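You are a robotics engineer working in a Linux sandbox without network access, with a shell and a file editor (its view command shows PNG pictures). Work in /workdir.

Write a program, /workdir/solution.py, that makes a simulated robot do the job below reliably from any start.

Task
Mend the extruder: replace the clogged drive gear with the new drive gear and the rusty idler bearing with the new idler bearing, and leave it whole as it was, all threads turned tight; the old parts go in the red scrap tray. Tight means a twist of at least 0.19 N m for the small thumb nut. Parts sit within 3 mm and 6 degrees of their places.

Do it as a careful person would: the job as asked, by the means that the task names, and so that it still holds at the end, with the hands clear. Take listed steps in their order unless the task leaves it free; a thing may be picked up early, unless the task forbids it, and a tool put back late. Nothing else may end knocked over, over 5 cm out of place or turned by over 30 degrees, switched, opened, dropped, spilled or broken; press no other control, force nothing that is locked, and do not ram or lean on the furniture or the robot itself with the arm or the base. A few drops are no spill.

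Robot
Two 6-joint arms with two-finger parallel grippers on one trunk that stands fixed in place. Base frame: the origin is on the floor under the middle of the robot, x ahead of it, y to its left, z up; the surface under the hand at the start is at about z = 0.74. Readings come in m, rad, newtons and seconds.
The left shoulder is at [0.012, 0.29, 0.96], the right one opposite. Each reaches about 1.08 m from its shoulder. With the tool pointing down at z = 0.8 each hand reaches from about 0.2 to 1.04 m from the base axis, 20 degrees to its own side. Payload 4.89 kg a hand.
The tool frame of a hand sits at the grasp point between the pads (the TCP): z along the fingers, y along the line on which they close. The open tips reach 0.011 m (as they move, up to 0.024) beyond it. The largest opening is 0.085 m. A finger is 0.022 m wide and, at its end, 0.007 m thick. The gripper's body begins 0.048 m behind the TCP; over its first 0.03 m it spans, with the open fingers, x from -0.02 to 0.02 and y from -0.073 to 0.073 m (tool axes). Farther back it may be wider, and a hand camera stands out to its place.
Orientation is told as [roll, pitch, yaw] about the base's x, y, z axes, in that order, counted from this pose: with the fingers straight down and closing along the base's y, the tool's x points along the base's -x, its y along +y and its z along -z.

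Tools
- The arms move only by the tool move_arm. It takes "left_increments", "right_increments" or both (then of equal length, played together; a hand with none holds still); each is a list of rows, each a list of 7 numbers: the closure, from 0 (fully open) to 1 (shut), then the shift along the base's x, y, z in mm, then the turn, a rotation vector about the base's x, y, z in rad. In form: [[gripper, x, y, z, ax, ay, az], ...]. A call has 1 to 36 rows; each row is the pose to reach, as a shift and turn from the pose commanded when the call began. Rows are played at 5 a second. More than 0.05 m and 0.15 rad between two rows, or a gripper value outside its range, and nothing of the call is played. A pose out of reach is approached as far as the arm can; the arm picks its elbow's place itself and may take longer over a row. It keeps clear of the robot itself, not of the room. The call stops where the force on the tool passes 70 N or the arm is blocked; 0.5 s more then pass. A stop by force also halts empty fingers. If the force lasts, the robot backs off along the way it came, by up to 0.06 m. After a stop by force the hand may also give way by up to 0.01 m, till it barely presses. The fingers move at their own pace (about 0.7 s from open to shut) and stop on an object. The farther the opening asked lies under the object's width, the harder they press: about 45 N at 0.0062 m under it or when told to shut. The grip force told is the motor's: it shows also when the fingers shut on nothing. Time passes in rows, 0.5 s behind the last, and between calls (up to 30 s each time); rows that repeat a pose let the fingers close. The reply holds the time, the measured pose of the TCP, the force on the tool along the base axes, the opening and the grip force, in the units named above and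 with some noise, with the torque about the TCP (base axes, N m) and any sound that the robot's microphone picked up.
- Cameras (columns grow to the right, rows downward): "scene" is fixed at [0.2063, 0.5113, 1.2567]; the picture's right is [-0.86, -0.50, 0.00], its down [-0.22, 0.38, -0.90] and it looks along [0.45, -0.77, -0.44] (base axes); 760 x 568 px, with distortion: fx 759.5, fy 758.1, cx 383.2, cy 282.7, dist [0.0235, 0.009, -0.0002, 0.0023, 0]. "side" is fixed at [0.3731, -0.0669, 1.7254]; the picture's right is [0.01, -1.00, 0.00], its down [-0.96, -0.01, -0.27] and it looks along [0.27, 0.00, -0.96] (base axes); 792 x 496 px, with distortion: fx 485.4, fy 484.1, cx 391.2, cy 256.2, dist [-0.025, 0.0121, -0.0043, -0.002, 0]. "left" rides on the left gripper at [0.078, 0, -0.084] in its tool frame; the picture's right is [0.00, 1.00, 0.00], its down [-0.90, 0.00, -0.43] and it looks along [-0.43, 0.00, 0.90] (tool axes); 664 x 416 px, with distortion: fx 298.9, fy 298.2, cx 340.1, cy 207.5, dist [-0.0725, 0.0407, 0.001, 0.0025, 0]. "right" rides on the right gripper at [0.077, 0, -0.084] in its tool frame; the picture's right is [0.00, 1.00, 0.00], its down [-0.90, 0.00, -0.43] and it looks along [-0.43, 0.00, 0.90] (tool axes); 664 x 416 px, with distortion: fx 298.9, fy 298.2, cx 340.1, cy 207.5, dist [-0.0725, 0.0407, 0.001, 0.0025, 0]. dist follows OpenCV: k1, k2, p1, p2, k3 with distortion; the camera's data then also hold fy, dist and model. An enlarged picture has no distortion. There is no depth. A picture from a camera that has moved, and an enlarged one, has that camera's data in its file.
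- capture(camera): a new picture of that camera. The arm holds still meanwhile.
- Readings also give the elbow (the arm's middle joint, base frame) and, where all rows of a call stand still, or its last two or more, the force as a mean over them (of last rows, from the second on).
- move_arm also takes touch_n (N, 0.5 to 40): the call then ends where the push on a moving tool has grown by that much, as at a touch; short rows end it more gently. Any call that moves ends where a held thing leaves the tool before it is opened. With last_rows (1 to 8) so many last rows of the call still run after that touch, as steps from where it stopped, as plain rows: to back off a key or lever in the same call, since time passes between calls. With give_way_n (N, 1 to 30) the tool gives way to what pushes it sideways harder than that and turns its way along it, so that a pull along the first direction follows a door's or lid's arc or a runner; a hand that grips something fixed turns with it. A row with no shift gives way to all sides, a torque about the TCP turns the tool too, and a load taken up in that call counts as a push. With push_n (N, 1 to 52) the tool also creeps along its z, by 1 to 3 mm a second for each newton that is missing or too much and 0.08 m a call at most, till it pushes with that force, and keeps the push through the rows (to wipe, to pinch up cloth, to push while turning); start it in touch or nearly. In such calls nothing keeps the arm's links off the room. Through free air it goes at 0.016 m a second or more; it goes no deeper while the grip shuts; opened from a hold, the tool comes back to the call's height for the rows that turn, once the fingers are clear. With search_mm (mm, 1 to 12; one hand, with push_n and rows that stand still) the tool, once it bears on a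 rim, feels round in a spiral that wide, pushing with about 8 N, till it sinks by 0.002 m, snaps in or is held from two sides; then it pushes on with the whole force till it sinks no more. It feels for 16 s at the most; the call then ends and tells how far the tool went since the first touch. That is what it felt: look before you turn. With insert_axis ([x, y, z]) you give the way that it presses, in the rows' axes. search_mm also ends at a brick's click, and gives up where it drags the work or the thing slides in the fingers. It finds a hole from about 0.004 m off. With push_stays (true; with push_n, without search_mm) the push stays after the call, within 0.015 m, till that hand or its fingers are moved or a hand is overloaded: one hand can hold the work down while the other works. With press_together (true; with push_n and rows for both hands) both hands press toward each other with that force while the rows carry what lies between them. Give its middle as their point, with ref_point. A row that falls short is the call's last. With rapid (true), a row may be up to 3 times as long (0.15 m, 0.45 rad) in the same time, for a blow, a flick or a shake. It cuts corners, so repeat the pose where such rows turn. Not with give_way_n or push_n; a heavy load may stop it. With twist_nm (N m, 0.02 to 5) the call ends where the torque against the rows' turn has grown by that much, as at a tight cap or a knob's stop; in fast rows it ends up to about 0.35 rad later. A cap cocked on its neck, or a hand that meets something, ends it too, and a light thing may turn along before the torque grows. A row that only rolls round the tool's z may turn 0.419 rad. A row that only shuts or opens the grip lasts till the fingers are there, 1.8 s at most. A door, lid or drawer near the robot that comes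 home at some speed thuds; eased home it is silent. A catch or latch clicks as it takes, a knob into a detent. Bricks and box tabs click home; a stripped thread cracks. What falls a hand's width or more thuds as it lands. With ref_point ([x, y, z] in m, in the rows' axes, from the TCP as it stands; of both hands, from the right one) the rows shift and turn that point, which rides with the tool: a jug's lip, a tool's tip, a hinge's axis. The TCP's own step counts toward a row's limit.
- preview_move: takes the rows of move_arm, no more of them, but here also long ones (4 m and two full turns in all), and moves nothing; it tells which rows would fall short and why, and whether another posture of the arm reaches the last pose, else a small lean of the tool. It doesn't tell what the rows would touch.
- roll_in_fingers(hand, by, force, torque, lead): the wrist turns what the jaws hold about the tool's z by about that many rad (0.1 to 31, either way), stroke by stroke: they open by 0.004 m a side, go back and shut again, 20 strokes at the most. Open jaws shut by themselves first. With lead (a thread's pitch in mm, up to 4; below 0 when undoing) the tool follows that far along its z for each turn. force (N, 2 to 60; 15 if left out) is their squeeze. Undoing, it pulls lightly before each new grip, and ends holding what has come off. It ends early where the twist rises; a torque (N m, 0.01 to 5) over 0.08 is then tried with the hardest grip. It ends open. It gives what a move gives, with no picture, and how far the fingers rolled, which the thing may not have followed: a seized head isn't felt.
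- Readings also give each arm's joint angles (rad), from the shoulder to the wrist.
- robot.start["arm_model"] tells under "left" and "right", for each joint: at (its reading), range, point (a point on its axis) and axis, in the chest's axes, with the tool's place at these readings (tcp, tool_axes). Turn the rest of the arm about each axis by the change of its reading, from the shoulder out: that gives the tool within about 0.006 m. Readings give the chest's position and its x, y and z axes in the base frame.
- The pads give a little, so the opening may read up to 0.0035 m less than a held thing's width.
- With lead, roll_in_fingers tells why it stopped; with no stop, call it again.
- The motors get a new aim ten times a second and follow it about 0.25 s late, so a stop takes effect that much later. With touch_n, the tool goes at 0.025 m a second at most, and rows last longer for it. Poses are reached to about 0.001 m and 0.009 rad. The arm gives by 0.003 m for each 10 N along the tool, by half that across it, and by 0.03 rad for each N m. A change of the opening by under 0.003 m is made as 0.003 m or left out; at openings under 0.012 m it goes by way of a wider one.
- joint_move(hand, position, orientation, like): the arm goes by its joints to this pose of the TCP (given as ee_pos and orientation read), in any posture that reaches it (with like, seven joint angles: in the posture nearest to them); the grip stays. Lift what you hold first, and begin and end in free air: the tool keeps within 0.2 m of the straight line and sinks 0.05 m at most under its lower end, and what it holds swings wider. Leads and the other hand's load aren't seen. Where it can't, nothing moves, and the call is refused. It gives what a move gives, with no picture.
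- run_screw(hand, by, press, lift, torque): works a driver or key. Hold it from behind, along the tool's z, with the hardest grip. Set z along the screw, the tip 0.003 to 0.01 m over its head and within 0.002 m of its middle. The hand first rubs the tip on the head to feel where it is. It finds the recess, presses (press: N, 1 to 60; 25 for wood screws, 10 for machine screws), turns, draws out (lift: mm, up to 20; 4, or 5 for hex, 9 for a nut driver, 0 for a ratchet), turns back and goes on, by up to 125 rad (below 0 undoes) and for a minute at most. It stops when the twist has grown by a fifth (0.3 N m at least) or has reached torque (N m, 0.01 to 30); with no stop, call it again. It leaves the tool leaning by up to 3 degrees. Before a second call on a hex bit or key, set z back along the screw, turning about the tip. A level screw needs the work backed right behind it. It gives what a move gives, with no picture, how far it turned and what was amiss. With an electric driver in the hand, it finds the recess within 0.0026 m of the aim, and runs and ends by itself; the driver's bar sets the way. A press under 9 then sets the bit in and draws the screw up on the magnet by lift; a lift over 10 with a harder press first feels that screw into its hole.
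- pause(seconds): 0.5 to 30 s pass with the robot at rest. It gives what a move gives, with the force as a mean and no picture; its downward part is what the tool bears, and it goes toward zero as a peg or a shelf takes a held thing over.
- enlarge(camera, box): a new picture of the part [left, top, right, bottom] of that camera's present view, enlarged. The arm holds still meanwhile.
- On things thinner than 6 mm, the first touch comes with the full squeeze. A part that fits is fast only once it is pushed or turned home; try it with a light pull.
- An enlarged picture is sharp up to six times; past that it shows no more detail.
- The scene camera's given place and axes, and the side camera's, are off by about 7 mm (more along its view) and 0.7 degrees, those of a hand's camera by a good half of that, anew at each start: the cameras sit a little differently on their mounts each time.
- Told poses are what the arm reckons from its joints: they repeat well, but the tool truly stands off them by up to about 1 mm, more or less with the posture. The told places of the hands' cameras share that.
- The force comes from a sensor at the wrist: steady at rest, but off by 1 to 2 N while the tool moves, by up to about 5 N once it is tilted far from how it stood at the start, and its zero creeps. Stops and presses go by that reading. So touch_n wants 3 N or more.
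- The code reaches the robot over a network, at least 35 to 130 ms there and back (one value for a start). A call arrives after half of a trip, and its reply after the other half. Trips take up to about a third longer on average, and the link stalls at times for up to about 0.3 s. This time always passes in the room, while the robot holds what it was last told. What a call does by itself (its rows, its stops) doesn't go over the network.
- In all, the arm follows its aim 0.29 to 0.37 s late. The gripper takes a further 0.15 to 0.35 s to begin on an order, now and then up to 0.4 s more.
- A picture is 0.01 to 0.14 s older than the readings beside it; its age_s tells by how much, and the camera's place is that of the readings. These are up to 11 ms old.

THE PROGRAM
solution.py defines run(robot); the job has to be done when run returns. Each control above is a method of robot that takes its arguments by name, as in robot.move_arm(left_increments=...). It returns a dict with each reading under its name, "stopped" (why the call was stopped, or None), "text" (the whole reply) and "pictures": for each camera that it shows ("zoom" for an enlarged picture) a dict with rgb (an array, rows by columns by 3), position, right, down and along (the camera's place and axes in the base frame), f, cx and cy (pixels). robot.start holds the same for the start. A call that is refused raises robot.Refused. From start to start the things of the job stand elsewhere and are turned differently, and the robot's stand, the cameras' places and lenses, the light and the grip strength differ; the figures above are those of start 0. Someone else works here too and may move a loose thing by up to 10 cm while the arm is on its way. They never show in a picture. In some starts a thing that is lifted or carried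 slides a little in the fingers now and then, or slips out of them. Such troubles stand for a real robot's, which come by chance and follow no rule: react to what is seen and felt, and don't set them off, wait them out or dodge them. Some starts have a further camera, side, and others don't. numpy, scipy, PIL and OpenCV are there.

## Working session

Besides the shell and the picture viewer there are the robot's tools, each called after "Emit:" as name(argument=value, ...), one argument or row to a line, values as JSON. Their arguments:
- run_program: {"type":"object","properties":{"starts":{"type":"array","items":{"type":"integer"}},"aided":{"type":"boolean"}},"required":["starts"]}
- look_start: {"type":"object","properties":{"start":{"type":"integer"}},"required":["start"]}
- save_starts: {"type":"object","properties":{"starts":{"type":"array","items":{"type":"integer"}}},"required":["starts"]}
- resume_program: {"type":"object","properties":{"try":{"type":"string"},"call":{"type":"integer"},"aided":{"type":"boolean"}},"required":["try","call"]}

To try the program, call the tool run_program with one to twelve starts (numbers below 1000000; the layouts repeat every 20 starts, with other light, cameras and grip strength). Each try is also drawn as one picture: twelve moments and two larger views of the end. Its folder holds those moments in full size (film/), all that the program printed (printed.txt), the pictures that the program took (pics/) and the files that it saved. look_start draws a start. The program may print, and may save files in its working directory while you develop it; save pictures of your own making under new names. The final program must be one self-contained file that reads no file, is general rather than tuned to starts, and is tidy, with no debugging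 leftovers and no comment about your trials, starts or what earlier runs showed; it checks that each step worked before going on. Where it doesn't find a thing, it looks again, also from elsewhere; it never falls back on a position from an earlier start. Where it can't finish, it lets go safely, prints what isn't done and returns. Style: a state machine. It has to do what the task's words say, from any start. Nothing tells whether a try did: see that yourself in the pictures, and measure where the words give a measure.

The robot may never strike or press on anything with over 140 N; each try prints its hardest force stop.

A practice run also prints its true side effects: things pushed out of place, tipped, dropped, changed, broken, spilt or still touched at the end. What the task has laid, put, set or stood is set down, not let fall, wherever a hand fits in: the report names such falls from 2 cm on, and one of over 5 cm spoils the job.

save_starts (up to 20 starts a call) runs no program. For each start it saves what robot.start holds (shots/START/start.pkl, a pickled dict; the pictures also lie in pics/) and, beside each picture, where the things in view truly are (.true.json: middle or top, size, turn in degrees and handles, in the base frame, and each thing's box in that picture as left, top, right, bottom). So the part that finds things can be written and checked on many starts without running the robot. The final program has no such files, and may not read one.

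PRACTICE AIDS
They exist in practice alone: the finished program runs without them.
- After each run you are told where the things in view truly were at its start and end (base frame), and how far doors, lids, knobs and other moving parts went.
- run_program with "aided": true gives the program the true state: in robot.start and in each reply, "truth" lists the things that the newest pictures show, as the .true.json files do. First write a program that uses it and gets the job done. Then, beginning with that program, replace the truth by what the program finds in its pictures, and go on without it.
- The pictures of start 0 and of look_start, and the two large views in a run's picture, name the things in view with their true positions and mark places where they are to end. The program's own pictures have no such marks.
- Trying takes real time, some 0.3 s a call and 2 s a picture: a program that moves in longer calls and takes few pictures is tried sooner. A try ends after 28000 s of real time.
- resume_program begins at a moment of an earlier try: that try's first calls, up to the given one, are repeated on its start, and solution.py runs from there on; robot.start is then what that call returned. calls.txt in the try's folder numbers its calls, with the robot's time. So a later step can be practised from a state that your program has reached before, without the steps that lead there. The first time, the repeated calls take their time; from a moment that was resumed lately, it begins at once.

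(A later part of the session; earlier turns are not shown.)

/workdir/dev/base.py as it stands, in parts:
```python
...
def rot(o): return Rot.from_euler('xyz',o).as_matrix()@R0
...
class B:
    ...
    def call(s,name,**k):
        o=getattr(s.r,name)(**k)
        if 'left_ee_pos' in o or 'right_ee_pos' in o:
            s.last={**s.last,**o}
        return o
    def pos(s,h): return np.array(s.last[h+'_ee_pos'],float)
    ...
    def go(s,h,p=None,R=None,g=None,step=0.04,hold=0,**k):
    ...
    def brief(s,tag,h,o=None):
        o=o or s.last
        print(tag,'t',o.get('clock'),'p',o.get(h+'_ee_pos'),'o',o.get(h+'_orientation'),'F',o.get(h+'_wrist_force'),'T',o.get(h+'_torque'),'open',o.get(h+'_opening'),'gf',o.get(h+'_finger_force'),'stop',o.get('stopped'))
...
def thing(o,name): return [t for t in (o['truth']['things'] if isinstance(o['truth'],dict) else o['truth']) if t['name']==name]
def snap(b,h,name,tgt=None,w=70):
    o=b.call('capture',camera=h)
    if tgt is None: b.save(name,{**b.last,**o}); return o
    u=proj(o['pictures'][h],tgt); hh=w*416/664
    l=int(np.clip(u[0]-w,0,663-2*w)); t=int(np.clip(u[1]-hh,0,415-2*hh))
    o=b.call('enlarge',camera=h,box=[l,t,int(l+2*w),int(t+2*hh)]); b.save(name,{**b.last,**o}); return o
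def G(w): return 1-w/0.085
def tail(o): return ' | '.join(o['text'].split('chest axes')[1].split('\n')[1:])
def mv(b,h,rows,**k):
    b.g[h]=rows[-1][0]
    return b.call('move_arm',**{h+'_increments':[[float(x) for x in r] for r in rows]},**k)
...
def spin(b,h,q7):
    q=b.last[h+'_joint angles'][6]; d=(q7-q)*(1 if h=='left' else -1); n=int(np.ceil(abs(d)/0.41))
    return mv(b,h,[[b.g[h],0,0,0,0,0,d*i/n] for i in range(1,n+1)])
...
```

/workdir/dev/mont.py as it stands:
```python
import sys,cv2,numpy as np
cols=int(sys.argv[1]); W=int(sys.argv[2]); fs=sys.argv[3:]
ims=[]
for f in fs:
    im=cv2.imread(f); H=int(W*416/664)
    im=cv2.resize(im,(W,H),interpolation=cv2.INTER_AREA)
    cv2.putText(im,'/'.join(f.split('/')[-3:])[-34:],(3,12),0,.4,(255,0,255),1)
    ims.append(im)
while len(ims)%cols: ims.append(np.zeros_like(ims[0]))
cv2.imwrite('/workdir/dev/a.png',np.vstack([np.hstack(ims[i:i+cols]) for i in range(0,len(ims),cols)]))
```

Emit:
resume_program(
  try="010_start20",
  call=148,
  aided=true,
)

```text
start 20: the program ran to its end; ended at 531 s after 61 calls; force stops 0; side effects: none; picture: runs/011_start20/film.png
truly, at the start (base frame, m): extruder body middle [0.549, -0.067, 0.787], turned -152.0 degrees; new drive gear middle [0.665, -0.197, 0.747], turned -149.0 degrees; new idler bearing middle [0.721, 0.106, 0.749], turned 66.0 degrees; extruder cover middle [0.549, -0.067, 0.807], turned -152.0 degrees; small thumb nut middle [0.582, -0.05, 0.826], turned -152.0 degrees; small thumb nut middle [0.516, -0.084, 0.826], turned -152.0 degrees; clogged drive gear middle [0.559, -0.062, 0.801], turned -152.0 degrees; rusty idler bearing middle [0.539, -0.072, 0.801], turned -152.0 degrees; red scrap tray top [0.69, -0.353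, 0.744], turned -73.0 degrees; scrap tray middle [0.69, -0.353, 0.752], turned -73.0 degrees; extruder spares tray middle [0.668, 0.143, 0.744], turned -91.0 degrees
truly, at the end (base frame, m): extruder body middle [0.55, -0.068, 0.787], turned -151.0 degrees; new drive gear middle [0.559, -0.063, 0.801], turned -121.0 degrees; new idler bearing middle [0.54, -0.073, 0.812], turned 93.0 degrees; extruder cover middle [0.42, -0.12, 0.753], turned -180.0 degrees; small thumb nut middle [0.42, -0.26, 0.746], turned -56.0 degrees; small thumb nut middle [0.42, -0.2, 0.746], turned 140.0 degrees; clogged drive gear middle [0.685, -0.33, 0.751], turned -152.0 degrees; rusty idler bearing middle [0.696, -0.375, 0.749], turned -152.0 degrees; red scrap tray top [0.69, -0.353, 0.744], turned -73.0 degrees; extruder spares tray middle [0.668, 0.143, 0.744], turned -91.0 degrees; scrap tray middle [0.69, -0.353, 0.752], turned -73.0 degrees; leaflet middle [0.911, -0.074, 0.873], turned -80.0 degrees
4.5 stop stopped in row 6 (right hand): the force on the tool changed by as much as was asked; the commanded pose now lies on the row's line, as far along as the tool got
at ng t 486.2 p [0.671, -0.197, 0.7669] o [-0.003, 0.0, 0.004] F [-0.4, 0.6, 0.3] T [-0.09, -0.06, 0.02] open 0.0319 gf 0.2 stop None
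grip t 487.7 p [0.6711, -0.1971, 0.7666] o [-0.003, 0.0, 0.004] F [-0.3, 0.2, 0.7] T [-0.04, -0.05, 0.01] open 0.018 gf 45.3 stop None
insert t 495.7 p [0.5636, -0.0593, 0.8206] o [0.0, -0.002, 0.48] F [-0.8, 0.3, 2.1] T [-0.03, -0.12, -0.01] open 0.018 gf 44.5 stop stopped in row 14 (right hand): the force on the tool changed by as much as was asked; the commanded pose now lies on the row's line, as far along as the tool got
push t 497.1 p [0.5636, -0.0593, 0.8206] o [0.0, -0.002, 0.48] F [-1.2, 0.0, 3.9] T [-0.04, -0.09, -0.01] open 0.018 gf 44.9 stop None
push t 498.3 p [0.5636, -0.0593, 0.8206] o [0.0, -0.002, 0.48] F [-1.7, -0.7, 8.6] T [-0.04, 0.01, 0.0] open 0.018 gf 45.1 stop None
push t 499.5 p [0.5636, -0.0593, 0.8206] o [0.0, -0.002, 0.48] F [-2.1, -0.6, 10.1] T [-0.1, -0.06, -0.01] open 0.018 gf 45.1 stop None
at nb t 507.9 p [0.7146, 0.1059, 0.7699] o [0.003, 0.005, 0.007] F [-0.4, 0.9, 0.1] T [-0.12, -0.07, 0.0] open 0.0316 gf 0.0 stop None
grip t 509.3 p [0.7146, 0.1059, 0.7699] o [0.003, 0.004, 0.007] F [-0.7, 0.6, 0.5] T [-0.09, -0.1, 0.0] open 0.022 gf 44.8 stop None
insert t 516.6 p [0.5336, -0.075, 0.8347] o [-0.004, -0.004, 0.485] F [-0.1, 0.0, 1.1] T [0.02, -0.07, 0.0] open 0.022 gf 44.6 stop stopped in row 9 (right hand): the force on the tool changed by as much as was asked; the commanded pose now lies on the row's line, as far along as the tool got
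search t 524.1 p [0.5346, -0.0766, 0.833] o [0.002, -0.009, 0.484] F [-1.8, -2.7, 1.3] T [-0.14, 0.03, -0.02] open 0.022 gf 45.0 stop stopped in row 3 (right hand): it sank and bears again, or is held from two sides; the commanded pose is now the measured one
stopped in row 3 (right hand): it sank and bears again, or is held from two sides; the commanded pose is now the measured one
push t 525.3 p [0.5346, -0.0766, 0.833] o [0.002, -0.009, 0.484] F [-2.4, -2.6, 3.5] T [-0.17, 0.0, -0.03] open 0.022 gf 45.1 stop None
push t 526.5 p [0.5348, -0.0764, 0.8327] o [0.002, -0.011, 0.484] F [-2.8, -2.4, 7.3] T [-0.15, 0.02, -0.03] open 0.022 gf 45.0 stop None
push t 527.6 p [0.5349, -0.0763, 0.8326] o [0.002, -0.011, 0.484] F [-3.8, -3.5, 10.2] T [-0.14, 0.05, -0.03] open 0.022 gf 44.7 stop None
```

```bash
cd /workdir/runs/011*; cat printed.txt | cut -c1-160 | head -12; python3 /workdir/dev/mont.py 3 500 ob_held_zoom.png bare0_zoom.png bare1_zoom.png ng_held_zoom.png nb_held_zoom.png done_zoom.png
```

```text
0 [0.5331, -0.0755, 0.8405] [-0.3, 0.2, -0.4] [-6.8, 1.6, 39.7] None
1 [0.5332, -0.0758, 0.8443] [-0.5, 0.4, -0.3] [-6.6, 1.8, 40.0] None
2 [0.5334, -0.0754, 0.8472] [-0.5, 0.4, -0.7] [-6.8, 1.7, 39.8] None
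3 [0.5331, -0.0754, 0.8498] [-0.7, 0.6, -0.9] [-6.7, 1.8, 39.6] None
4 [0.5335, -0.0748, 0.8539] [0.0, -0.1, -0.2] [-6.7, 1.9, 39.9] None
5 [0.5335, -0.0751, 0.8561] [0.3, -0.3, -0.4] [-6.8, 1.7, 39.6] None
Lup t 455.6 p [0.5818, -0.0502, 0.8941] o [0.002, -0.904, -2.653] F [-0.5, -2.9, 0.2] T [0.06, -0.11, -0.4] open 0.0139 gf 0.0 stop None
touch t 468.3 p [0.6903, -0.3782, 0.7687] o [0.003, 0.002, 0.483] F [-0.8, 0.3, 0.7] T [-0.04, -0.15, 0.0] open 0.022 gf 44.5 stop stopped in row 6 (right hand)
at ng t 486.2 p [0.671, -0.197, 0.7669] o [-0.003, 0.0, 0.004] F [-0.4, 0.6, 0.3] T [-0.09, -0.06, 0.02] open 0.0319 gf 0.2 stop None
grip t 487.7 p [0.6711, -0.1971, 0.7666] o [-0.003, 0.0, 0.004] F [-0.3, 0.2, 0.7] T [-0.04, -0.05, 0.01] open 0.018 gf 45.3 stop None
insert t 495.7 p [0.5636, -0.0593, 0.8206] o [0.0, -0.002, 0.48] F [-0.8, 0.3, 2.1] T [-0.03, -0.12, -0.01] open 0.018 gf 44.5 stop stopped in row 14 (right han
push t 497.1 p [0.5636, -0.0593, 0.8206] o [0.0, -0.002, 0.48] F [-1.2, 0.0, 3.9] T [-0.04, -0.09, -0.01] open 0.018 gf 44.9 stop None
```

View /workdir/dev/a.png

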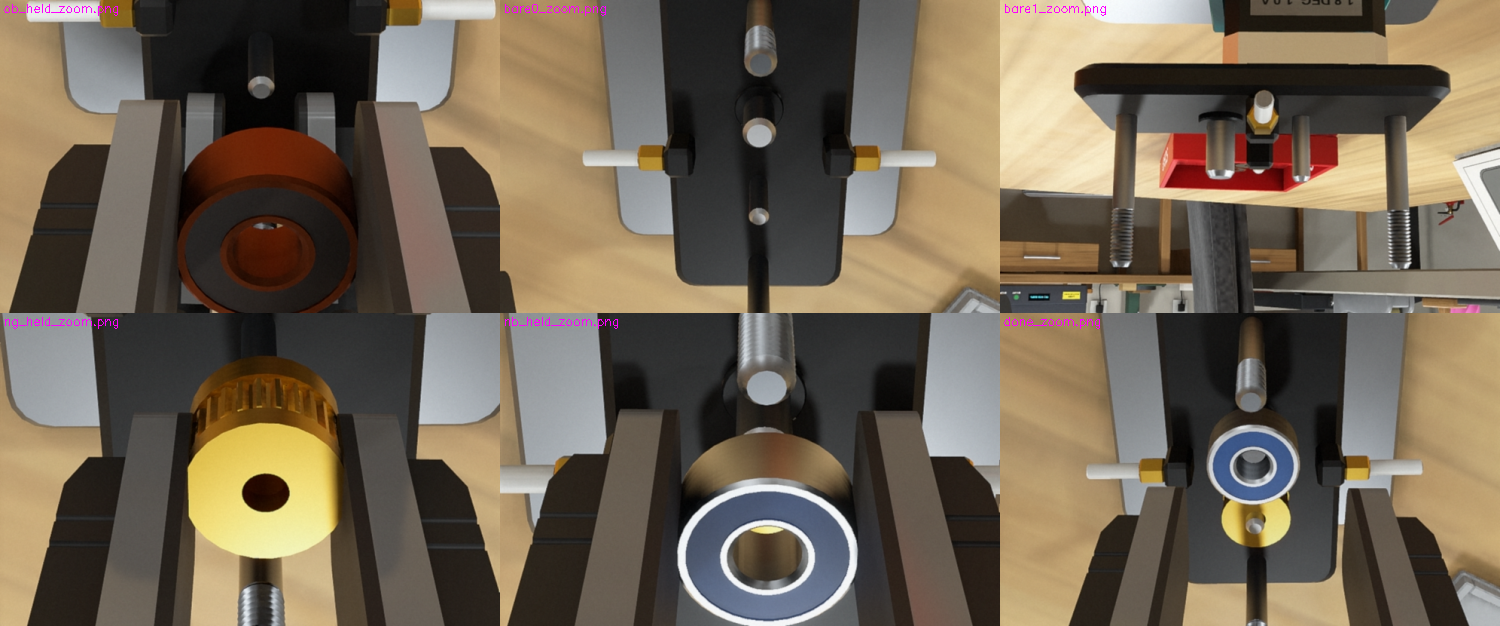

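```bash
cd /workdir; cat > dev/t10.py <<'E'
def run(robot):
    b=B(robot); h='right'; b.g[h]=G(0.03)
    ex=np.array([0.5496,-0.068,0.]); yaw=np.radians(28.7); u=np.array([np.cos(yaw),np.sin(yaw),0]); Z=np.array([0,0,1.])
    R=rot([0,0,yaw])
    p=ex-u*0.017
    b.go(h,p+Z*0.833,R,step=0.01); b.go(h,g=1); b.brief('grip',h)
    for i in range(9):
        o=mv(b,h,[[1,0,0,-3,0,0,0]]*2); print(i,o[h+'_ee_pos'],o[h+'_wrist_force'],o[h+'_torque'],o['stopped'])
        if o[h+'_wrist_force'][2]>42: break
    o=mv(b,h,[[1,0,0,o[h+'_wrist_force'][2]*0.3,0,0,0]]*2); b.brief('relax',h)
    b.go(h,g=G(0.03)); b.go(h,p+Z*0.875)
    c=np.array([0.42,-0.12,0])
    b.go(h,c+Z*0.875,rot([0,0,0]),g=G(0.045)); b.go(h,c+Z*0.7802,step=0.02); b.go(h,g=1); b.go(h,c+Z*0.89)
    b.go(h,ex+Z*0.89,R)
    b.go(h,ex+Z*0.832,step=0.003,touch_n=5); b.brief('cover',h)
    b.go(h,g=G(0.045)); b.go(h,ex+Z*0.89)
    o=snap(b,h,'cover',ex+Z*0.82,w=110); print([(t['name'],t['centre']) for t in o['truth']][:6])
    c=np.array([0.42,-0.2,0])
    b.go(h,c+Z*0.875,rot([0,0,0]),g=G(0.04)); b.go(h,c+Z*0.765,step=0.02); b.go(h,g=1); b.go(h,c+Z*0.88)
    p=ex-u*0.0372
    b.go(h,p+Z*0.88)
    spin(b,h,-2.7)
    b.go(h,p+Z*0.865,rot([0,0,b.last[h+'_orientation'][2]]))
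    snap(b,h,'nut_held',b.pos(h)-Z*0.018,w=70)
    b.go(h,p+Z*0.845,step=0.002,touch_n=4); b.brief('nut on',h)
    snap(b,h,'nut_on',b.pos(h)-Z*0.018,w=70)
    N=14; A=5.3; L=A/2/np.pi
    mv(b,h,[[1,0,0,-1,0,0,0]]); b.brief('press',h)
    for k in range(10):
        o=mv(b,h,[[1,0,0,0,0,0,0]])
        o=mv(b,h,[[1,0,0,-L*i/N,0,0,-A*i/N] for i in range(1,N+1)],twist_nm=0.1)
        b.brief(' turned',h); print([(t['centre'],t['yaw']) for t in b.call('capture',camera=h)['truth'] if t['name'] in('small thumb nut','extruder body')])
        if o['stopped']: break
        g=G(0.033)
        o=mv(b,h,[[g,0,0,0,0,0,0]]+[[g,0,0,0,0,0,A*i/N] for i in range(1,N+1)])
E
cat dev/base.py dev/t10.py > solution.py; tail -1 runs/011*/calls.txt
```

```text
209 530.9 s enlarge
```

Emit:
resume_program(
  try="011_start20",
  call=209,
  aided=true,
)

```text
start 20: the program crashed; ended at 561 s after 23 calls; force stops 0; side effects: none; picture: runs/012_start20/film.png
truly, at the start (base frame, m): extruder body middle [0.549, -0.067, 0.787], turned -152.0 degrees; new drive gear middle [0.665, -0.197, 0.747], turned -149.0 degrees; new idler bearing middle [0.721, 0.106, 0.749], turned 66.0 degrees; extruder cover middle [0.549, -0.067, 0.807], turned -152.0 degrees; small thumb nut middle [0.582, -0.05, 0.826], turned -152.0 degrees; small thumb nut middle [0.516, -0.084, 0.826], turned -152.0 degrees; clogged drive gear middle [0.559, -0.062, 0.801], turned -152.0 degrees; rusty idler bearing middle [0.539, -0.072, 0.801], turned -152.0 degrees; red scrap tray top [0.69, -0.353, 0.744], turned -73.0 degrees; scrap tray middle [0.69, -0.353, 0.752], turned -73.0 degrees; extruder spares tray middle [0.668, 0.143, 0.744], turned -91.0 degrees
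truly, at the end (base frame, m): extruder body middle [0.547, -0.068, 0.787], turned -152.0 degrees; new drive gear middle [0.557, -0.063, 0.801], turned -121.0 degrees; new idler bearing middle [0.538, -0.073, 0.81], turned 94.0 degrees; extruder cover middle [0.548, -0.069, 0.808], turned -152.0 degrees; small thumb nut middle [0.42, -0.26, 0.746], turned -56.0 degrees; small thumb nut middle [0.42, -0.2, 0.746], turned 140.0 degrees; clogged drive gear middle [0.685, -0.33, 0.751], turned -152.0 degrees; rusty idler bearing middle [0.695, -0.375, 0.749], turned -147.0 degrees; red scrap tray top [0.69, -0.353, 0.744], turned -73.0 degrees; extruder spares tray middle [0.668, 0.143, 0.744], turned -91.0 degrees; scrap tray middle [0.69, -0.353, 0.752], turned -73.0 degrees; leaflet middle [0.911, -0.074, 0.873], turned -80.0 degrees
grip t 534.9 p [0.5341, -0.0756, 0.833] o [-0.004, -0.002, 0.499] F [-0.3, 0.5, 0.5] T [-0.11, -0.07, -0.01] open 0.022 gf 44.5 stop None
0 [0.5341, -0.0756, 0.833] [-2.4, -0.3, 7.8] [-0.12, -0.06, 0.01] None
1 [0.5341, -0.0756, 0.8329] [-4.3, -1.4, 15.2] [-0.15, -0.05, 0.0] None
2 [0.5344, -0.0755, 0.8321] [-5.0, -2.8, 20.8] [-0.09, 0.0, 0.01] None
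3 [0.5345, -0.0752, 0.8307] [-6.5, -3.6, 22.7] [-0.02, -0.06, -0.02] None
4 [0.535, -0.0752, 0.8284] [-5.7, -1.1, 23.9] [0.04, -0.16, -0.03] None
5 [0.535, -0.0751, 0.8283] [-8.0, -2.4, 30.5] [0.0, -0.15, -0.04] None
6 [0.535, -0.0751, 0.8282] [-10.0, -3.3, 37.5] [-0.03, -0.18, -0.04] None
7 [0.5349, -0.0751, 0.8282] [-12.0, -4.5, 44.4] [-0.01, -0.19, -0.05] None
relax t 545.4 p [0.535, -0.0751, 0.8282] o [-0.002, -0.012, 0.497] F [-4.3, -0.2, 13.5] T [0.09, -0.38, 0.0] open 0.022 gf 45.2 stop None
cover t 558.3 p [0.5498, -0.0679, 0.8754] o [0.005, -0.002, 0.499] F [-0.8, 1.0, 1.5] T [-0.11, -0.13, -0.02] open 0.0319 gf 44.9 stop stopped in row 7 (right hand): the force on the tool changed by as much as was asked; the commanded pose now lies on the row's line, as far along as the tool got
Traceback (most recent call last):
  File "solution.py", line 76, in run
    o=snap(b,h,'cover',ex+Z*0.82,w=110); print([(t['name'],t['centre']) for t in o['truth']][:6])
                                                           ~^^^^^^^^^^
KeyError: 'centre'
```

```bash
cd /workdir/runs/012*; cat printed.txt | cut -c1-200 | head -22; python3 /workdir/dev/mont.py 3 500 cover_zoom.png nut_held_zoom.png nut_on_zoom.png
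```

```text
grip t 534.9 p [0.5341, -0.0756, 0.833] o [-0.004, -0.002, 0.499] F [-0.3, 0.5, 0.5] T [-0.11, -0.07, -0.01] open 0.022 gf 44.5 stop None
0 [0.5341, -0.0756, 0.833] [-2.4, -0.3, 7.8] [-0.12, -0.06, 0.01] None
1 [0.5341, -0.0756, 0.8329] [-4.3, -1.4, 15.2] [-0.15, -0.05, 0.0] None
2 [0.5344, -0.0755, 0.8321] [-5.0, -2.8, 20.8] [-0.09, 0.0, 0.01] None
3 [0.5345, -0.0752, 0.8307] [-6.5, -3.6, 22.7] [-0.02, -0.06, -0.02] None
4 [0.535, -0.0752, 0.8284] [-5.7, -1.1, 23.9] [0.04, -0.16, -0.03] None
5 [0.535, -0.0751, 0.8283] [-8.0, -2.4, 30.5] [0.0, -0.15, -0.04] None
6 [0.535, -0.0751, 0.8282] [-10.0, -3.3, 37.5] [-0.03, -0.18, -0.04] None
7 [0.5349, -0.0751, 0.8282] [-12.0, -4.5, 44.4] [-0.01, -0.19, -0.05] None
relax t 545.4 p [0.535, -0.0751, 0.8282] o [-0.002, -0.012, 0.497] F [-4.3, -0.2, 13.5] T [0.09, -0.38, 0.0] open 0.022 gf 45.2 stop None
cover t 558.3 p [0.5498, -0.0679, 0.8754] o [0.005, -0.002, 0.499] F [-0.8, 1.0, 1.5] T [-0.11, -0.13, -0.02] open 0.0319 gf 44.9 stop stopped in row 7 (right hand): the force on the tool changed by a
Traceback (most recent call last):
  File "solution.py", line 76, in run
    o=snap(b,h,'cover',ex+Z*0.82,w=110); print([(t['name'],t['centre']) for t in o['truth']][:6])
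                                                           ~^^^^^^^^^^
KeyError: 'centre'[ WARN:0@0.035] global loadsave.cpp:275 findDecoder imread_('nut_held_zoom.png'): can't open/read file: check file path/integrity
Traceback (most recent call last):
  File "/workdir/dev/mont.py", line 6, in <module>
    im=cv2.resize(im,(W,H),interpolation=cv2.INTER_AREA)
cv2.error: OpenCV(4.12.0) /io/opencv/modules/imgproc/src/resize.cpp:4208: error: (-215:Assertion failed) !ssize.empty() in function 'resize'
```

View /workdir/dev/a.png

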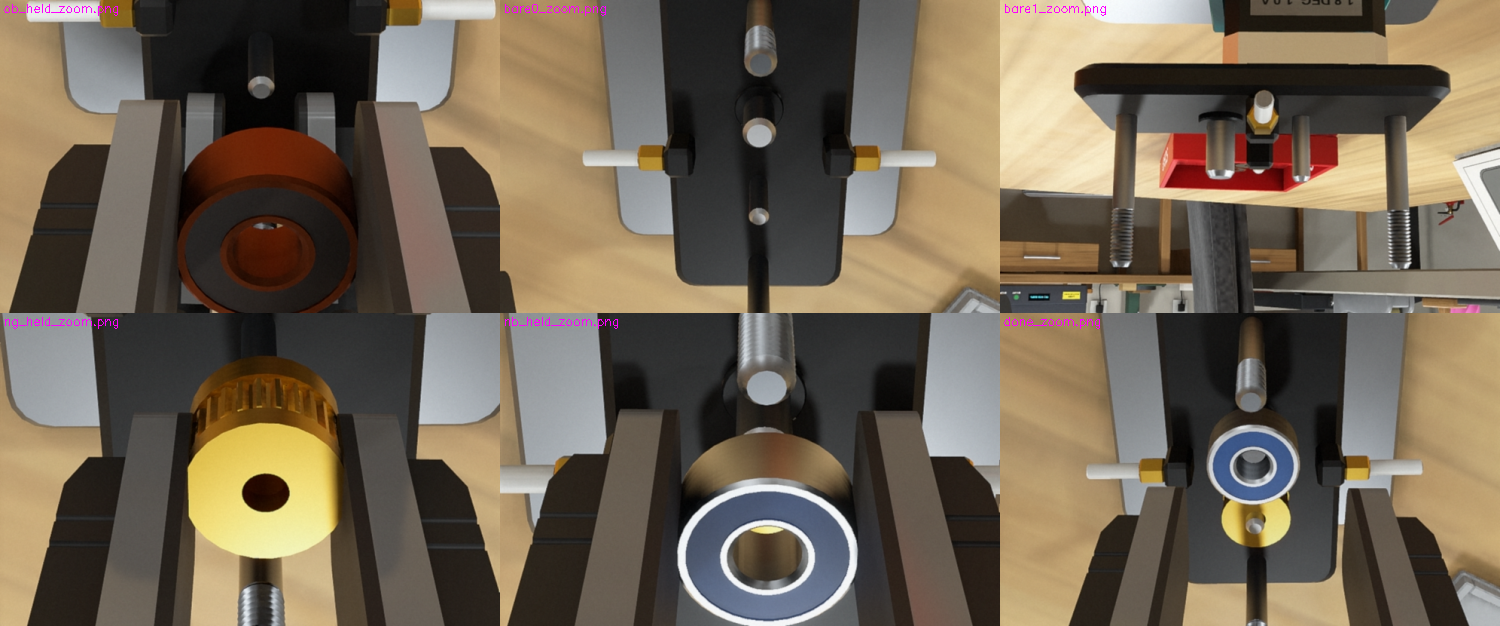

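```bash
cd /workdir; python3 - <<'E'
s=open('dev/t10.py').read()
a=s.index("    p=ex-u*0.017"); e=s.index("    c=np.array([0.42,-0.12,0])")
s=s[:a]+'''    p=ex-u*0.014
    b.go(h,p+Z*0.85,R,step=0.01,g=G(0.0125)); b.go(h,p+Z*0.835,step=0.002,touch_n=4); b.brief('top',h)
    o=mv(b,h,[[b.g[h],0,0,0,0,0,0]]*10,push_n=40); b.brief('pushed',h)
    o=mv(b,h,[[b.g[h],0,0,0,0,0,0]]*5,push_n=40); b.brief('pushed',h)
    o=mv(b,h,[[b.g[h],0,0,z,0,0,0] for z in(3,6,9,12,15,30,60)]); b.brief('relax',h)
    o=b.call('capture',camera=h); print([(t['name'],t.get('centre')) for t in o['truth']][:6])
    ex[:2]=np.mean([thing(o,n)[0]['centre'][:2] for n in('new drive gear','new idler bearing','extruder body')],0)
'''+s[e:]
s=s.replace("(t['name'],t['centre'])","(t['name'],t.get('centre'))")
s=s.replace("    b.go(h,g=G(0.045)); b.go(h,ex+Z*0.89)","    assert b.pos(h)[2]<0.84\n    b.go(h,g=G(0.045)); b.go(h,ex+Z*0.89)")
open('dev/t10.py','w').write(s)
E
cat dev/base.py dev/t10.py > solution.py
```

```text
(no output)
```

Emit:
resume_program(
  try="011_start20",
  call=209,
  aided=true,
)

```text
start 20: the program ran to its end; ended at 656 s after 64 calls; force stops 0; side effects: ex nut1 is still touched; picture: runs/013_start20/film.png
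truly, at the start (base frame, m): extruder body middle [0.549, -0.067, 0.787], turned -152.0 degrees; new drive gear middle [0.665, -0.197, 0.747], turned -149.0 degrees; new idler bearing middle [0.721, 0.106, 0.749], turned 66.0 degrees; extruder cover middle [0.549, -0.067, 0.807], turned -152.0 degrees; small thumb nut middle [0.582, -0.05, 0.826], turned -152.0 degrees; small thumb nut middle [0.516, -0.084, 0.826], turned -152.0 degrees; clogged drive gear middle [0.559, -0.062, 0.801], turned -152.0 degrees; rusty idler bearing middle [0.539, -0.072, 0.801], turned -152.0 degrees; red scrap tray top [0.69, -0.353, 0.744], turned -73.0 degrees; scrap tray middle [0.69, -0.353, 0.752], turned -73.0 degrees; extruder spares tray middle [0.668, 0.143, 0.744], turned -91.0 degrees
truly, at the end (base frame, m): extruder body middle [0.547, -0.069, 0.787], turned -152.0 degrees; new drive gear middle [0.557, -0.063, 0.801], turned -121.0 degrees; new idler bearing middle [0.538, -0.074, 0.801], turned 93.0 degrees; extruder cover middle [0.548, -0.069, 0.807], turned -151.0 degrees; small thumb nut middle [0.42, -0.26, 0.746], turned -56.0 degrees; small thumb nut middle [0.515, -0.086, 0.826], turned 16.0 degrees; clogged drive gear middle [0.685, -0.33, 0.751], turned -152.0 degrees; rusty idler bearing middle [0.695, -0.375, 0.749], turned -147.0 degrees; red scrap tray top [0.69, -0.353, 0.744], turned -73.0 degrees; extruder spares tray middle [0.668, 0.143, 0.744], turned -91.0 degrees; scrap tray middle [0.69, -0.353, 0.752], turned -73.0 degrees; leaflet middle [0.911, -0.074, 0.873], turned -80.0 degrees
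ed by as much as was asked; the commanded pose now lies on the row's line, as far along as the tool got
press t 573.8 p [0.5155, -0.0861, 0.8596] o [-0.001, 0.0, 3.087] F [-1.2, -0.3, 3.7] T [0.0, -0.08, -0.01] open 0.0249 gf 44.6 stop None
 turned t 578.3 p [0.5151, -0.0866, 0.8573] o [-0.005, -0.004, -2.204] F [-1.3, 0.4, 0.3] T [-0.17, -0.01, -0.01] open 0.0249 gf 44.9 stop None
[([0.548, -0.068, 0.787], -152.0), ([0.42, -0.26, 0.746], -56.0), ([0.516, -0.086, 0.838], 13.0)]
 turned t 587.7 p [0.5154, -0.0857, 0.8572] o [0.0, -0.003, -2.208] F [-0.7, 0.4, 0.8] T [-0.1, -0.14, 0.03] open 0.0249 gf 44.7 stop None
[([0.548, -0.069, 0.787], -151.0), ([0.42, -0.26, 0.746], -56.0), ([0.515, -0.086, 0.831], 71.0)]
 turned t 597.3 p [0.5151, -0.086, 0.8564] o [-0.005, 0.004, -2.204] F [-0.8, 0.5, 0.5] T [-0.11, -0.15, 0.01] open 0.0249 gf 44.5 stop None
[([0.547, -0.069, 0.787], -152.0), ([0.42, -0.26, 0.746], -56.0), ([0.515, -0.086, 0.83], 127.0)]
 turned t 606.9 p [0.5151, -0.0857, 0.8559] o [-0.002, 0.002, -2.206] F [0.1, 0.3, 0.1] T [-0.08, -0.07, 0.02] open 0.0249 gf 44.7 stop None
[([0.547, -0.068, 0.787], -152.0), ([0.42, -0.26, 0.746], -56.0), ([0.515, -0.086, 0.829], -176.0)]
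 turned t 616.5 p [0.5152, -0.0859, 0.8545] o [-0.003, 0.0, -2.21] F [-1.3, 0.6, -0.3] T [-0.11, -0.18, 0.02] open 0.0249 gf 44.7 stop None
[([0.547, -0.068, 0.787], -152.0), ([0.42, -0.26, 0.746], -56.0), ([0.515, -0.086, 0.828], -120.0)]
 turned t 627.8 p [0.5152, -0.086, 0.8538] o [-0.007, -0.001, -2.208] F [-0.9, 0.1, 0.3] T [-0.04, -0.13, 0.0] open 0.0249 gf 44.5 stop None
[([0.547, -0.069, 0.787], -152.0), ([0.42, -0.26, 0.746], -56.0), ([0.515, -0.086, 0.828], -63.0)]
 turned t 638.0 p [0.515, -0.0858, 0.8529] o [-0.002, 0.0, -2.206] F [-0.6, 0.4, -0.3] T [-0.1, -0.07, 0.04] open 0.0249 gf 44.7 stop None
[([0.547, -0.068, 0.787], -152.0), ([0.42, -0.26, 0.746], -56.0), ([0.515, -0.086, 0.827], -6.0)]
 turned t 648.7 p [0.5149, -0.086, 0.8524] o [0.001, -0.002, -2.211] F [-1.1, 0.4, 0.9] T [-0.14, -0.27, 0.01] open 0.0249 gf 44.5 stop None
[([0.547, -0.069, 0.787], -152.0), ([0.42, -0.26, 0.746], -56.0), ([0.515, -0.086, 0.826], 50.0)]
 turned t 655.6 p [0.5149, -0.0864, 0.8524] o [0.0, -0.004, 2.497] F [-1.3, 0.4, 1.0] T [-0.08, -0.11, -0.16] open 0.0249 gf 44.6 stop stopped in row 3 (right hand): the torque grew by the amount asked; the commanded pose is now the measured one
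[([0.547, -0.069, 0.787], -152.0), ([0.42, -0.26, 0.746], -56.0), ([0.515, -0.086, 0.826], 16.0)]
```

```bash
cd /workdir/runs/013*; cat printed.txt | cut -c1-200 | head -16; python3 /workdir/dev/mont.py 3 500 cover_zoom.png nut_held_zoom.png nut_on_zoom.png
```

```text
top t 535.6 p [0.5376, -0.0744, 0.8408] o [0.003, -0.004, 0.499] F [-0.2, 1.0, 1.3] T [-0.13, -0.03, 0.01] open 0.0128 gf 0.0 stop stopped in row 7 (right hand): the force on the tool changed by as mu
pushed t 538.4 p [0.5376, -0.0741, 0.8298] o [0.002, -0.01, 0.499] F [-5.2, -2.5, 37.1] T [-0.1, 0.12, 0.0] open 0.0133 gf 0.5 stop None
pushed t 540.2 p [0.5377, -0.0743, 0.8298] o [0.003, -0.01, 0.499] F [-7.6, -2.5, 39.7] T [-0.11, 0.16, 0.0] open 0.0133 gf 1.7 stop None
relax t 542.3 p [0.537, -0.0746, 0.8731] o [0.002, -0.003, 0.499] F [-0.7, -0.1, -0.2] T [0.03, -0.11, 0.02] open 0.0128 gf 0.0 stop None
[('extruder body', [0.548, -0.068, 0.787]), ('new drive gear', [0.557, -0.063, 0.801]), ('new idler bearing', [0.538, -0.074, 0.801]), ('extruder cover', [0.42, -0.12, 0.753]), ('small thumb nut', [0.
cover t 555.3 p [0.5477, -0.0687, 0.8341] o [0.004, -0.003, 0.498] F [-0.4, 1.0, 0.7] T [-0.14, -0.04, -0.01] open 0.0319 gf 44.9 stop stopped in row 20 (right hand): the force on the tool changed by 
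[('extruder body', [0.548, -0.068, 0.787]), ('new drive gear', [0.557, -0.063, 0.801]), ('new idler bearing', [0.538, -0.074, 0.801]), ('extruder cover', [0.548, -0.068, 0.807]), ('small thumb nut', [
nut on t 572.6 p [0.5155, -0.0861, 0.8596] o [-0.001, 0.0, 3.087] F [-0.9, 0.1, 0.9] T [-0.02, -0.11, -0.02] open 0.0249 gf 44.7 stop stopped in row 6 (right hand): the force on the tool changed by as
press t 573.8 p [0.5155, -0.0861, 0.8596] o [-0.001, 0.0, 3.087] F [-1.2, -0.3, 3.7] T [0.0, -0.08, -0.01] open 0.0249 gf 44.6 stop None
 turned t 578.3 p [0.5151, -0.0866, 0.8573] o [-0.005, -0.004, -2.204] F [-1.3, 0.4, 0.3] T [-0.17, -0.01, -0.01] open 0.0249 gf 44.9 stop None
[([0.548, -0.068, 0.787], -152.0), ([0.42, -0.26, 0.746], -56.0), ([0.516, -0.086, 0.838], 13.0)]
 turned t 587.7 p [0.5154, -0.0857, 0.8572] o [0.0, -0.003, -2.208] F [-0.7, 0.4, 0.8] T [-0.1, -0.14, 0.03] open 0.0249 gf 44.7 stop None
[([0.548, -0.069, 0.787], -151.0), ([0.42, -0.26, 0.746], -56.0), ([0.515, -0.086, 0.831], 71.0)]
 turned t 597.3 p [0.5151, -0.086, 0.8564] o [-0.005, 0.004, -2.204] F [-0.8, 0.5, 0.5] T [-0.11, -0.15, 0.01] open 0.0249 gf 44.5 stop None
[([0.547, -0.069, 0.787], -152.0), ([0.42, -0.26, 0.746], -56.0), ([0.515, -0.086, 0.83], 127.0)]
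 turned t 606.9 p [0.5151, -0.0857, 0.8559] o [-0.002, 0.002, -2.206] F [0.1, 0.3, 0.1] T [-0.08, -0.07, 0.02] open 0.0249 gf 44.7 stop None
```

View /workdir/dev/a.png

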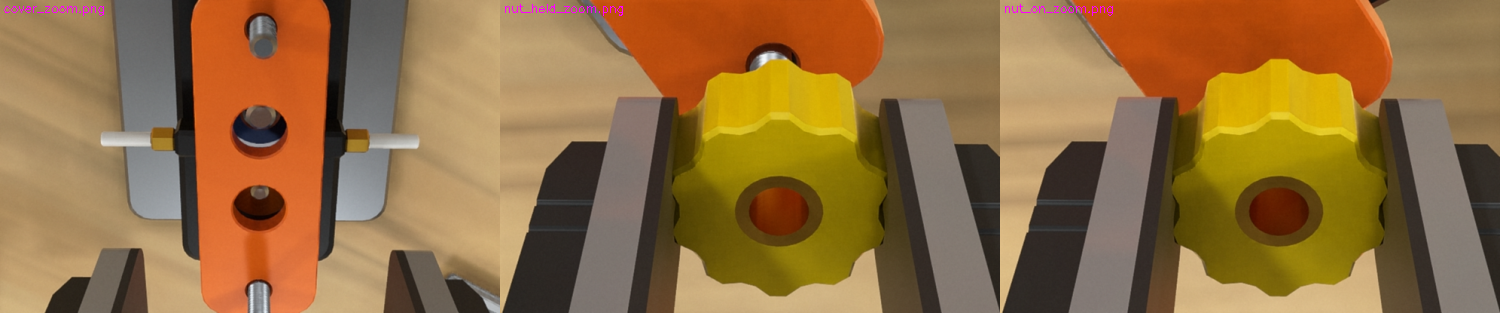

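```bash
cd /workdir; cat > dev/t11.py <<'E'
def run(robot):
    b=B(robot); h='right'; b.g[h]=1
    for i in range(22):
        o=mv(b,h,[[1,0,0,0,0,0,-0.03]]*3)
        s=f"{i} {o[h+'_orientation'][2]} {o[h+'_torque']} {o[h+'_wrist_force']} {o['stopped']} {tail(o)}"
        if i%3==2: s+=str([(t['centre'],t['yaw']) for t in b.call('capture',camera=h)['truth'] if t['name'] in('small thumb nut','extruder body') and t['centre'][2]>0.78])
        print(s)
E
cat dev/base.py dev/t11.py > solution.py; tail -1 runs/013*/calls.txt
```

```text
273 655.7 s capture
```

Emit:
resume_program(
  try="013_start20",
  call=273,
  aided=true,
)

```text
start 20: the program ran to its end; ended at 687 s after 29 calls; force stops 0; side effects: ex nut1 is still touched; picture: runs/014_start20/film.png
truly, at the start (base frame, m): extruder body middle [0.549, -0.067, 0.787], turned -152.0 degrees; new drive gear middle [0.665, -0.197, 0.747], turned -149.0 degrees; new idler bearing middle [0.721, 0.106, 0.749], turned 66.0 degrees; extruder cover middle [0.549, -0.067, 0.807], turned -152.0 degrees; small thumb nut middle [0.582, -0.05, 0.826], turned -152.0 degrees; small thumb nut middle [0.516, -0.084, 0.826], turned -152.0 degrees; clogged drive gear middle [0.559, -0.062, 0.801], turned -152.0 degrees; rusty idler bearing middle [0.539, -0.072, 0.801], turned -152.0 degrees; red scrap tray top [0.69, -0.353, 0.744], turned -73.0 degrees; scrap tray middle [0.69, -0.353, 0.752], turned -73.0 degrees; extruder spares tray middle [0.668, 0.143, 0.744], turned -91.0 degrees
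truly, at the end (base frame, m): extruder body middle [0.547, -0.068, 0.787], turned -152.0 degrees; new drive gear middle [0.557, -0.063, 0.801], turned -122.0 degrees; new idler bearing middle [0.538, -0.073, 0.801], turned 93.0 degrees; extruder cover middle [0.548, -0.069, 0.807], turned -152.0 degrees; small thumb nut middle [0.42, -0.26, 0.746], turned -56.0 degrees; small thumb nut middle [0.514, -0.086, 0.826], turned 1.0 degrees; clogged drive gear middle [0.685, -0.33, 0.751], turned -152.0 degrees; rusty idler bearing middle [0.695, -0.375, 0.749], turned -147.0 degrees; red scrap tray top [0.69, -0.353, 0.744], turned -73.0 degrees; extruder spares tray middle [0.668, 0.143, 0.744], turned -91.0 degrees; scrap tray middle [0.69, -0.353, 0.752], turned -73.0 degrees; leaflet middle [0.911, -0.074, 0.873], turned -80.0 degrees
0 2.485 [-0.06, 0.02, 0.16] [-0.6, -0.2, 1.1] None 
1 2.456 [0.03, -0.11, 0.19] [-1.4, -0.2, 1.4] None 
2 2.426 [-0.2, 0.08, 0.2] [-0.1, 0.7, 1.0] None [([0.547, -0.069, 0.787], -152.0), ([0.515, -0.086, 0.826], 12.0)]
3 2.396 [-0.03, -0.19, 0.23] [0.7, 0.8, 0.8] None 
4 2.37 [-0.05, -0.17, 0.31] [-1.1, 0.1, 0.8] None 
5 2.339 [-0.01, -0.15, 0.3] [0.1, 0.6, 0.6] None [([0.547, -0.069, 0.787], -152.0), ([0.515, -0.086, 0.826], 7.0)]
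6 2.311 [-0.06, 0.05, 0.33] [-0.4, 0.0, 1.1] None 
7 2.281 [-0.05, -0.14, 0.4] [0.0, 1.1, 0.9] None 
8 2.252 [-0.05, -0.09, 0.42] [-0.5, 0.4, 0.6] None [([0.547, -0.068, 0.787], -152.0), ([0.515, -0.086, 0.826], 3.0)]
9 2.218 [-0.14, -0.11, 0.34] [-0.7, 1.0, 0.8] None 
10 2.192 [0.05, -0.3, 0.26] [-1.2, 0.4, 0.1] None 
11 2.162 [0.03, -0.1, 0.33] [-3.3, 0.7, -0.2] None [([0.547, -0.068, 0.787], -152.0), ([0.515, -0.086, 0.826], 2.0)]
12 2.128 [-0.1, -0.12, 0.31] [-0.7, -0.1, 0.2] None 
13 2.101 [0.0, -0.08, 0.3] [-0.5, 0.6, 0.5] None 
14 2.067 [-0.04, -0.15, 0.28] [0.4, 1.0, 0.8] None [([0.547, -0.068, 0.787], -152.0), ([0.514, -0.086, 0.826], 2.0)]
15 2.037 [0.1, -0.2, 0.21] [-0.9, -0.2, 0.7] None 
16 2.009 [-0.08, 0.06, 0.21] [-0.2, 0.4, 0.6] None 
17 1.981 [-0.13, -0.13, 0.31] [-0.8, 1.3, 0.6] None [([0.547, -0.068, 0.787], -152.0), ([0.514, -0.086, 0.826], 2.0)]
18 1.951 [-0.1, 0.13, 0.3] [0.3, 0.3, 0.4] None 
19 1.922 [-0.01, 0.09, 0.26] [-0.7, -0.2, 0.7] None 
20 1.89 [-0.02, 0.01, 0.31] [-0.6, 0.2, 1.3] None [([0.547, -0.068, 0.787], -152.0), ([0.514, -0.086, 0.826], 1.0)]
21 1.862 [-0.08, -0.13, 0.31] [-1.2, 0.1, 1.8] None
```

Emit:
save_starts(
  starts=[21,22,23,24,25,26,27,28,29,30,31,32,33,34,35,36,37,38,39,40],
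)

```text
shots/21: start.pkl, pics/000_scene.true.json, pics/000_right.true.json, pics/000_left.true.json, pics/000_side.true.json
shots/22: start.pkl, pics/000_scene.true.json, pics/000_right.true.json, pics/000_left.true.json, pics/000_side.true.json
shots/23: start.pkl, pics/000_scene.true.json, pics/000_right.true.json, pics/000_left.true.json, pics/000_side.true.json
shots/24: start.pkl, pics/000_scene.true.json, pics/000_right.true.json, pics/000_left.true.json, pics/000_side.true.json
shots/25: start.pkl, pics/000_scene.true.json, pics/000_right.true.json, pics/000_left.true.json, pics/000_side.true.json
shots/26: start.pkl, pics/000_scene.true.json, pics/000_right.true.json, pics/000_left.true.json, pics/000_side.true.json
shots/27: start.pkl, pics/000_scene.true.json, pics/000_right.true.json, pics/000_left.true.json, pics/000_side.true.json
shots/28: start.pkl, pics/000_scene.true.json, pics/000_right.true.json, pics/000_left.true.json, pics/000_side.true.json
shots/29: start.pkl, pics/000_scene.true.json, pics/000_right.true.json, pics/000_left.true.json, pics/000_side.true.json
shots/30: start.pkl, pics/000_scene.true.json, pics/000_right.true.json, pics/000_left.true.json, pics/000_side.true.json
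shots/31: start.pkl, pics/000_scene.true.json, pics/000_right.true.json, pics/000_left.true.json, pics/000_side.true.json
shots/32: start.pkl, pics/000_scene.true.json, pics/000_right.true.json, pics/000_left.true.json, pics/000_side.true.json
shots/33: start.pkl, pics/000_scene.true.json, pics/000_right.true.json, pics/000_left.true.json, pics/000_side.true.json
shots/34: start.pkl, pics/000_scene.true.json, pics/000_right.true.json, pics/000_left.true.json, pics/000_side.true.json
shots/35: start.pkl, pics/000_scene.true.json, pics/000_right.true.json, pics/000_left.true.json, pics/000_side.true.json
shots/36: start.pkl, pics/000_scene.true.json, pics/000_right.true.json, pics/000_left.true.json, pics/000_side.true.json
shots/37: start.pkl, pics/000_scene.true.json, pics/000_right.true.json, pics/000_left.true.json, pics/000_side.true.json
shots/38: start.pkl, pics/000_scene.true.json, pics/000_right.true.json, pics/000_left.true.json, pics/000_side.true.json
shots/39: start.pkl, pics/000_scene.true.json, pics/000_right.true.json, pics/000_left.true.json, pics/000_side.true.json
shots/40: start.pkl, pics/000_scene.true.json, pics/000_right.true.json, pics/000_left.true.json, pics/000_side.true.json
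```

Emit:
save_starts(
  starts=[41,42,43,44,45,46,47,48,49,50,51,52,53,54,55,56,57,58,59,60],
)

```text
shots/41: start.pkl, pics/000_scene.true.json, pics/000_right.true.json, pics/000_left.true.json, pics/000_side.true.json
shots/42: start.pkl, pics/000_scene.true.json, pics/000_right.true.json, pics/000_left.true.json, pics/000_side.true.json
shots/43: start.pkl, pics/000_scene.true.json, pics/000_right.true.json, pics/000_left.true.json, pics/000_side.true.json
shots/44: start.pkl, pics/000_scene.true.json, pics/000_right.true.json, pics/000_left.true.json, pics/000_side.true.json
shots/45: start.pkl, pics/000_scene.true.json, pics/000_right.true.json, pics/000_left.true.json, pics/000_side.true.json
shots/46: start.pkl, pics/000_scene.true.json, pics/000_right.true.json, pics/000_left.true.json, pics/000_side.true.json
shots/47: start.pkl, pics/000_scene.true.json, pics/000_right.true.json, pics/000_left.true.json, pics/000_side.true.json
shots/48: start.pkl, pics/000_scene.true.json, pics/000_right.true.json, pics/000_left.true.json, pics/000_side.true.json
shots/49: start.pkl, pics/000_scene.true.json, pics/000_right.true.json, pics/000_left.true.json, pics/000_side.true.json
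shots/50: start.pkl, pics/000_scene.true.json, pics/000_right.true.json, pics/000_left.true.json, pics/000_side.true.json
shots/51: start.pkl, pics/000_scene.true.json, pics/000_right.true.json, pics/000_left.true.json, pics/000_side.true.json
shots/52: start.pkl, pics/000_scene.true.json, pics/000_right.true.json, pics/000_left.true.json, pics/000_side.true.json
shots/53: start.pkl, pics/000_scene.true.json, pics/000_right.true.json, pics/000_left.true.json, pics/000_side.true.json
shots/54: start.pkl, pics/000_scene.true.json, pics/000_right.true.json, pics/000_left.true.json, pics/000_side.true.json
shots/55: start.pkl, pics/000_scene.true.json, pics/000_right.true.json, pics/000_left.true.json, pics/000_side.true.json
shots/56: start.pkl, pics/000_scene.true.json, pics/000_right.true.json, pics/000_left.true.json, pics/000_side.true.json
shots/57: start.pkl, pics/000_scene.true.json, pics/000_right.true.json, pics/000_left.true.json, pics/000_side.true.json
shots/58: start.pkl, pics/000_scene.true.json, pics/000_right.true.json, pics/000_left.true.json, pics/000_side.true.json
shots/59: start.pkl, pics/000_scene.true.json, pics/000_right.true.json, pics/000_left.true.json, pics/000_side.true.json
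shots/60: start.pkl, pics/000_scene.true.json, pics/000_right.true.json, pics/000_left.true.json, pics/000_side.true.json
```

```bash
cd /workdir; python3 - <<'E'
import cv2,numpy as np,pickle,os,json
ims=[];rows=[]
for s in range(61):
    if not os.path.exists(f'shots/{s}'): continue
    st=pickle.load(open(f'shots/{s}/start.pkl','rb'))
    for c in('left','right'):
        p=st['pictures'][c]; im=p['rgb']
        t=im[:200,150:450].reshape(-1,3)
        g=im[:200,150:450].astype(float).mean(2); noise=np.median(abs(cv2.Laplacian(g,cv2.CV_64F)))
        rows.append((np.median(t,0).sum(),s,c,np.median(t,0),round(noise,2),p['f'],im.shape))
rows.sort(key=lambda r:r[0])
for r in rows[:6]+rows[-14:]: print(r[1:])
print(set((r[5],r[6]) for r in rows))
print(sorted(r[4] for r in rows)[::10])
print([s for s in range(21,61) if 'side' not in pickle.load(open(f'shots/{s}/start.pkl','rb'))['pictures']])
sel=rows[:4]+rows[-12:]
os.system('python3 dev/mont.py 4 400 '+' '.join(f'shots/{r[1]}/pics/000_{r[2]}.png' for r in sel))
E
```

```text
(50, 'right', array([129., 113.,  83.]), np.float64(1.67), 298.9, (416, 664, 3))
(33, 'right', array([140., 116.,  76.]), np.float64(1.33), 298.9, (416, 664, 3))
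(8, 'right', array([155., 125.,  82.]), np.float64(4.67), 298.9, (416, 664, 3))
(26, 'right', array([151., 124.,  88.]), np.float64(2.67), 298.9, (416, 664, 3))
(39, 'right', array([154., 123.,  86.]), np.float64(2.33), 298.9, (416, 664, 3))
(52, 'right', array([161., 131.,  95.]), np.float64(3.33), 298.9, (416, 664, 3))
(5, 'left', array([203., 180., 140.]), np.float64(3.33), 298.9, (416, 664, 3))
(25, 'left', array([213., 180., 130.]), np.float64(2.0), 298.9, (416, 664, 3))
(57, 'right', array([215., 182., 129.]), np.float64(2.33), 298.9, (416, 664, 3))
(60, 'left', array([196., 186., 145.]), np.float64(2.0), 298.9, (416, 664, 3))
(34, 'right', array([216., 182., 130.]), np.float64(2.67), 298.9, (416, 664, 3))
(42, 'left', array([218., 186., 135.]), np.float64(2.67), 298.9, (416, 664, 3))
(32, 'left', array([219., 188., 136.]), np.float64(3.67), 298.9, (416, 664, 3))
(35, 'left', array([223., 187., 135.]), np.float64(3.33), 298.9, (416, 664, 3))
(55, 'left', array([205., 191., 151.]), np.float64(1.67), 298.9, (416, 664, 3))
(1, 'right', array([220., 192., 140.]), np.float64(1.67), 298.9, (416, 664, 3))
(31, 'left', array([227., 194., 138.]), np.float64(2.67), 298.9, (416, 664, 3))
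(25, 'right', array([242., 201., 142.]), np.float64(3.0), 298.9, (416, 664, 3))
(2, 'left', array([247., 204., 146.]), np.float64(3.33), 298.9, (416, 664, 3))
(0, 'left', array([255., 254., 221.]), np.float64(3.33), 298.9, (416, 664, 3))
{(298.9, (416, 664, 3))}
[np.float64(1.33), np.float64(1.67), np.float64(2.0), np.float64(2.0), np.float64(2.0), np.float64(2.33), np.float64(2.67), np.float64(3.0), np.float64(3.33), np.float64(3.67), np.float64(4.0), np.float64(4.67)]
[]
```

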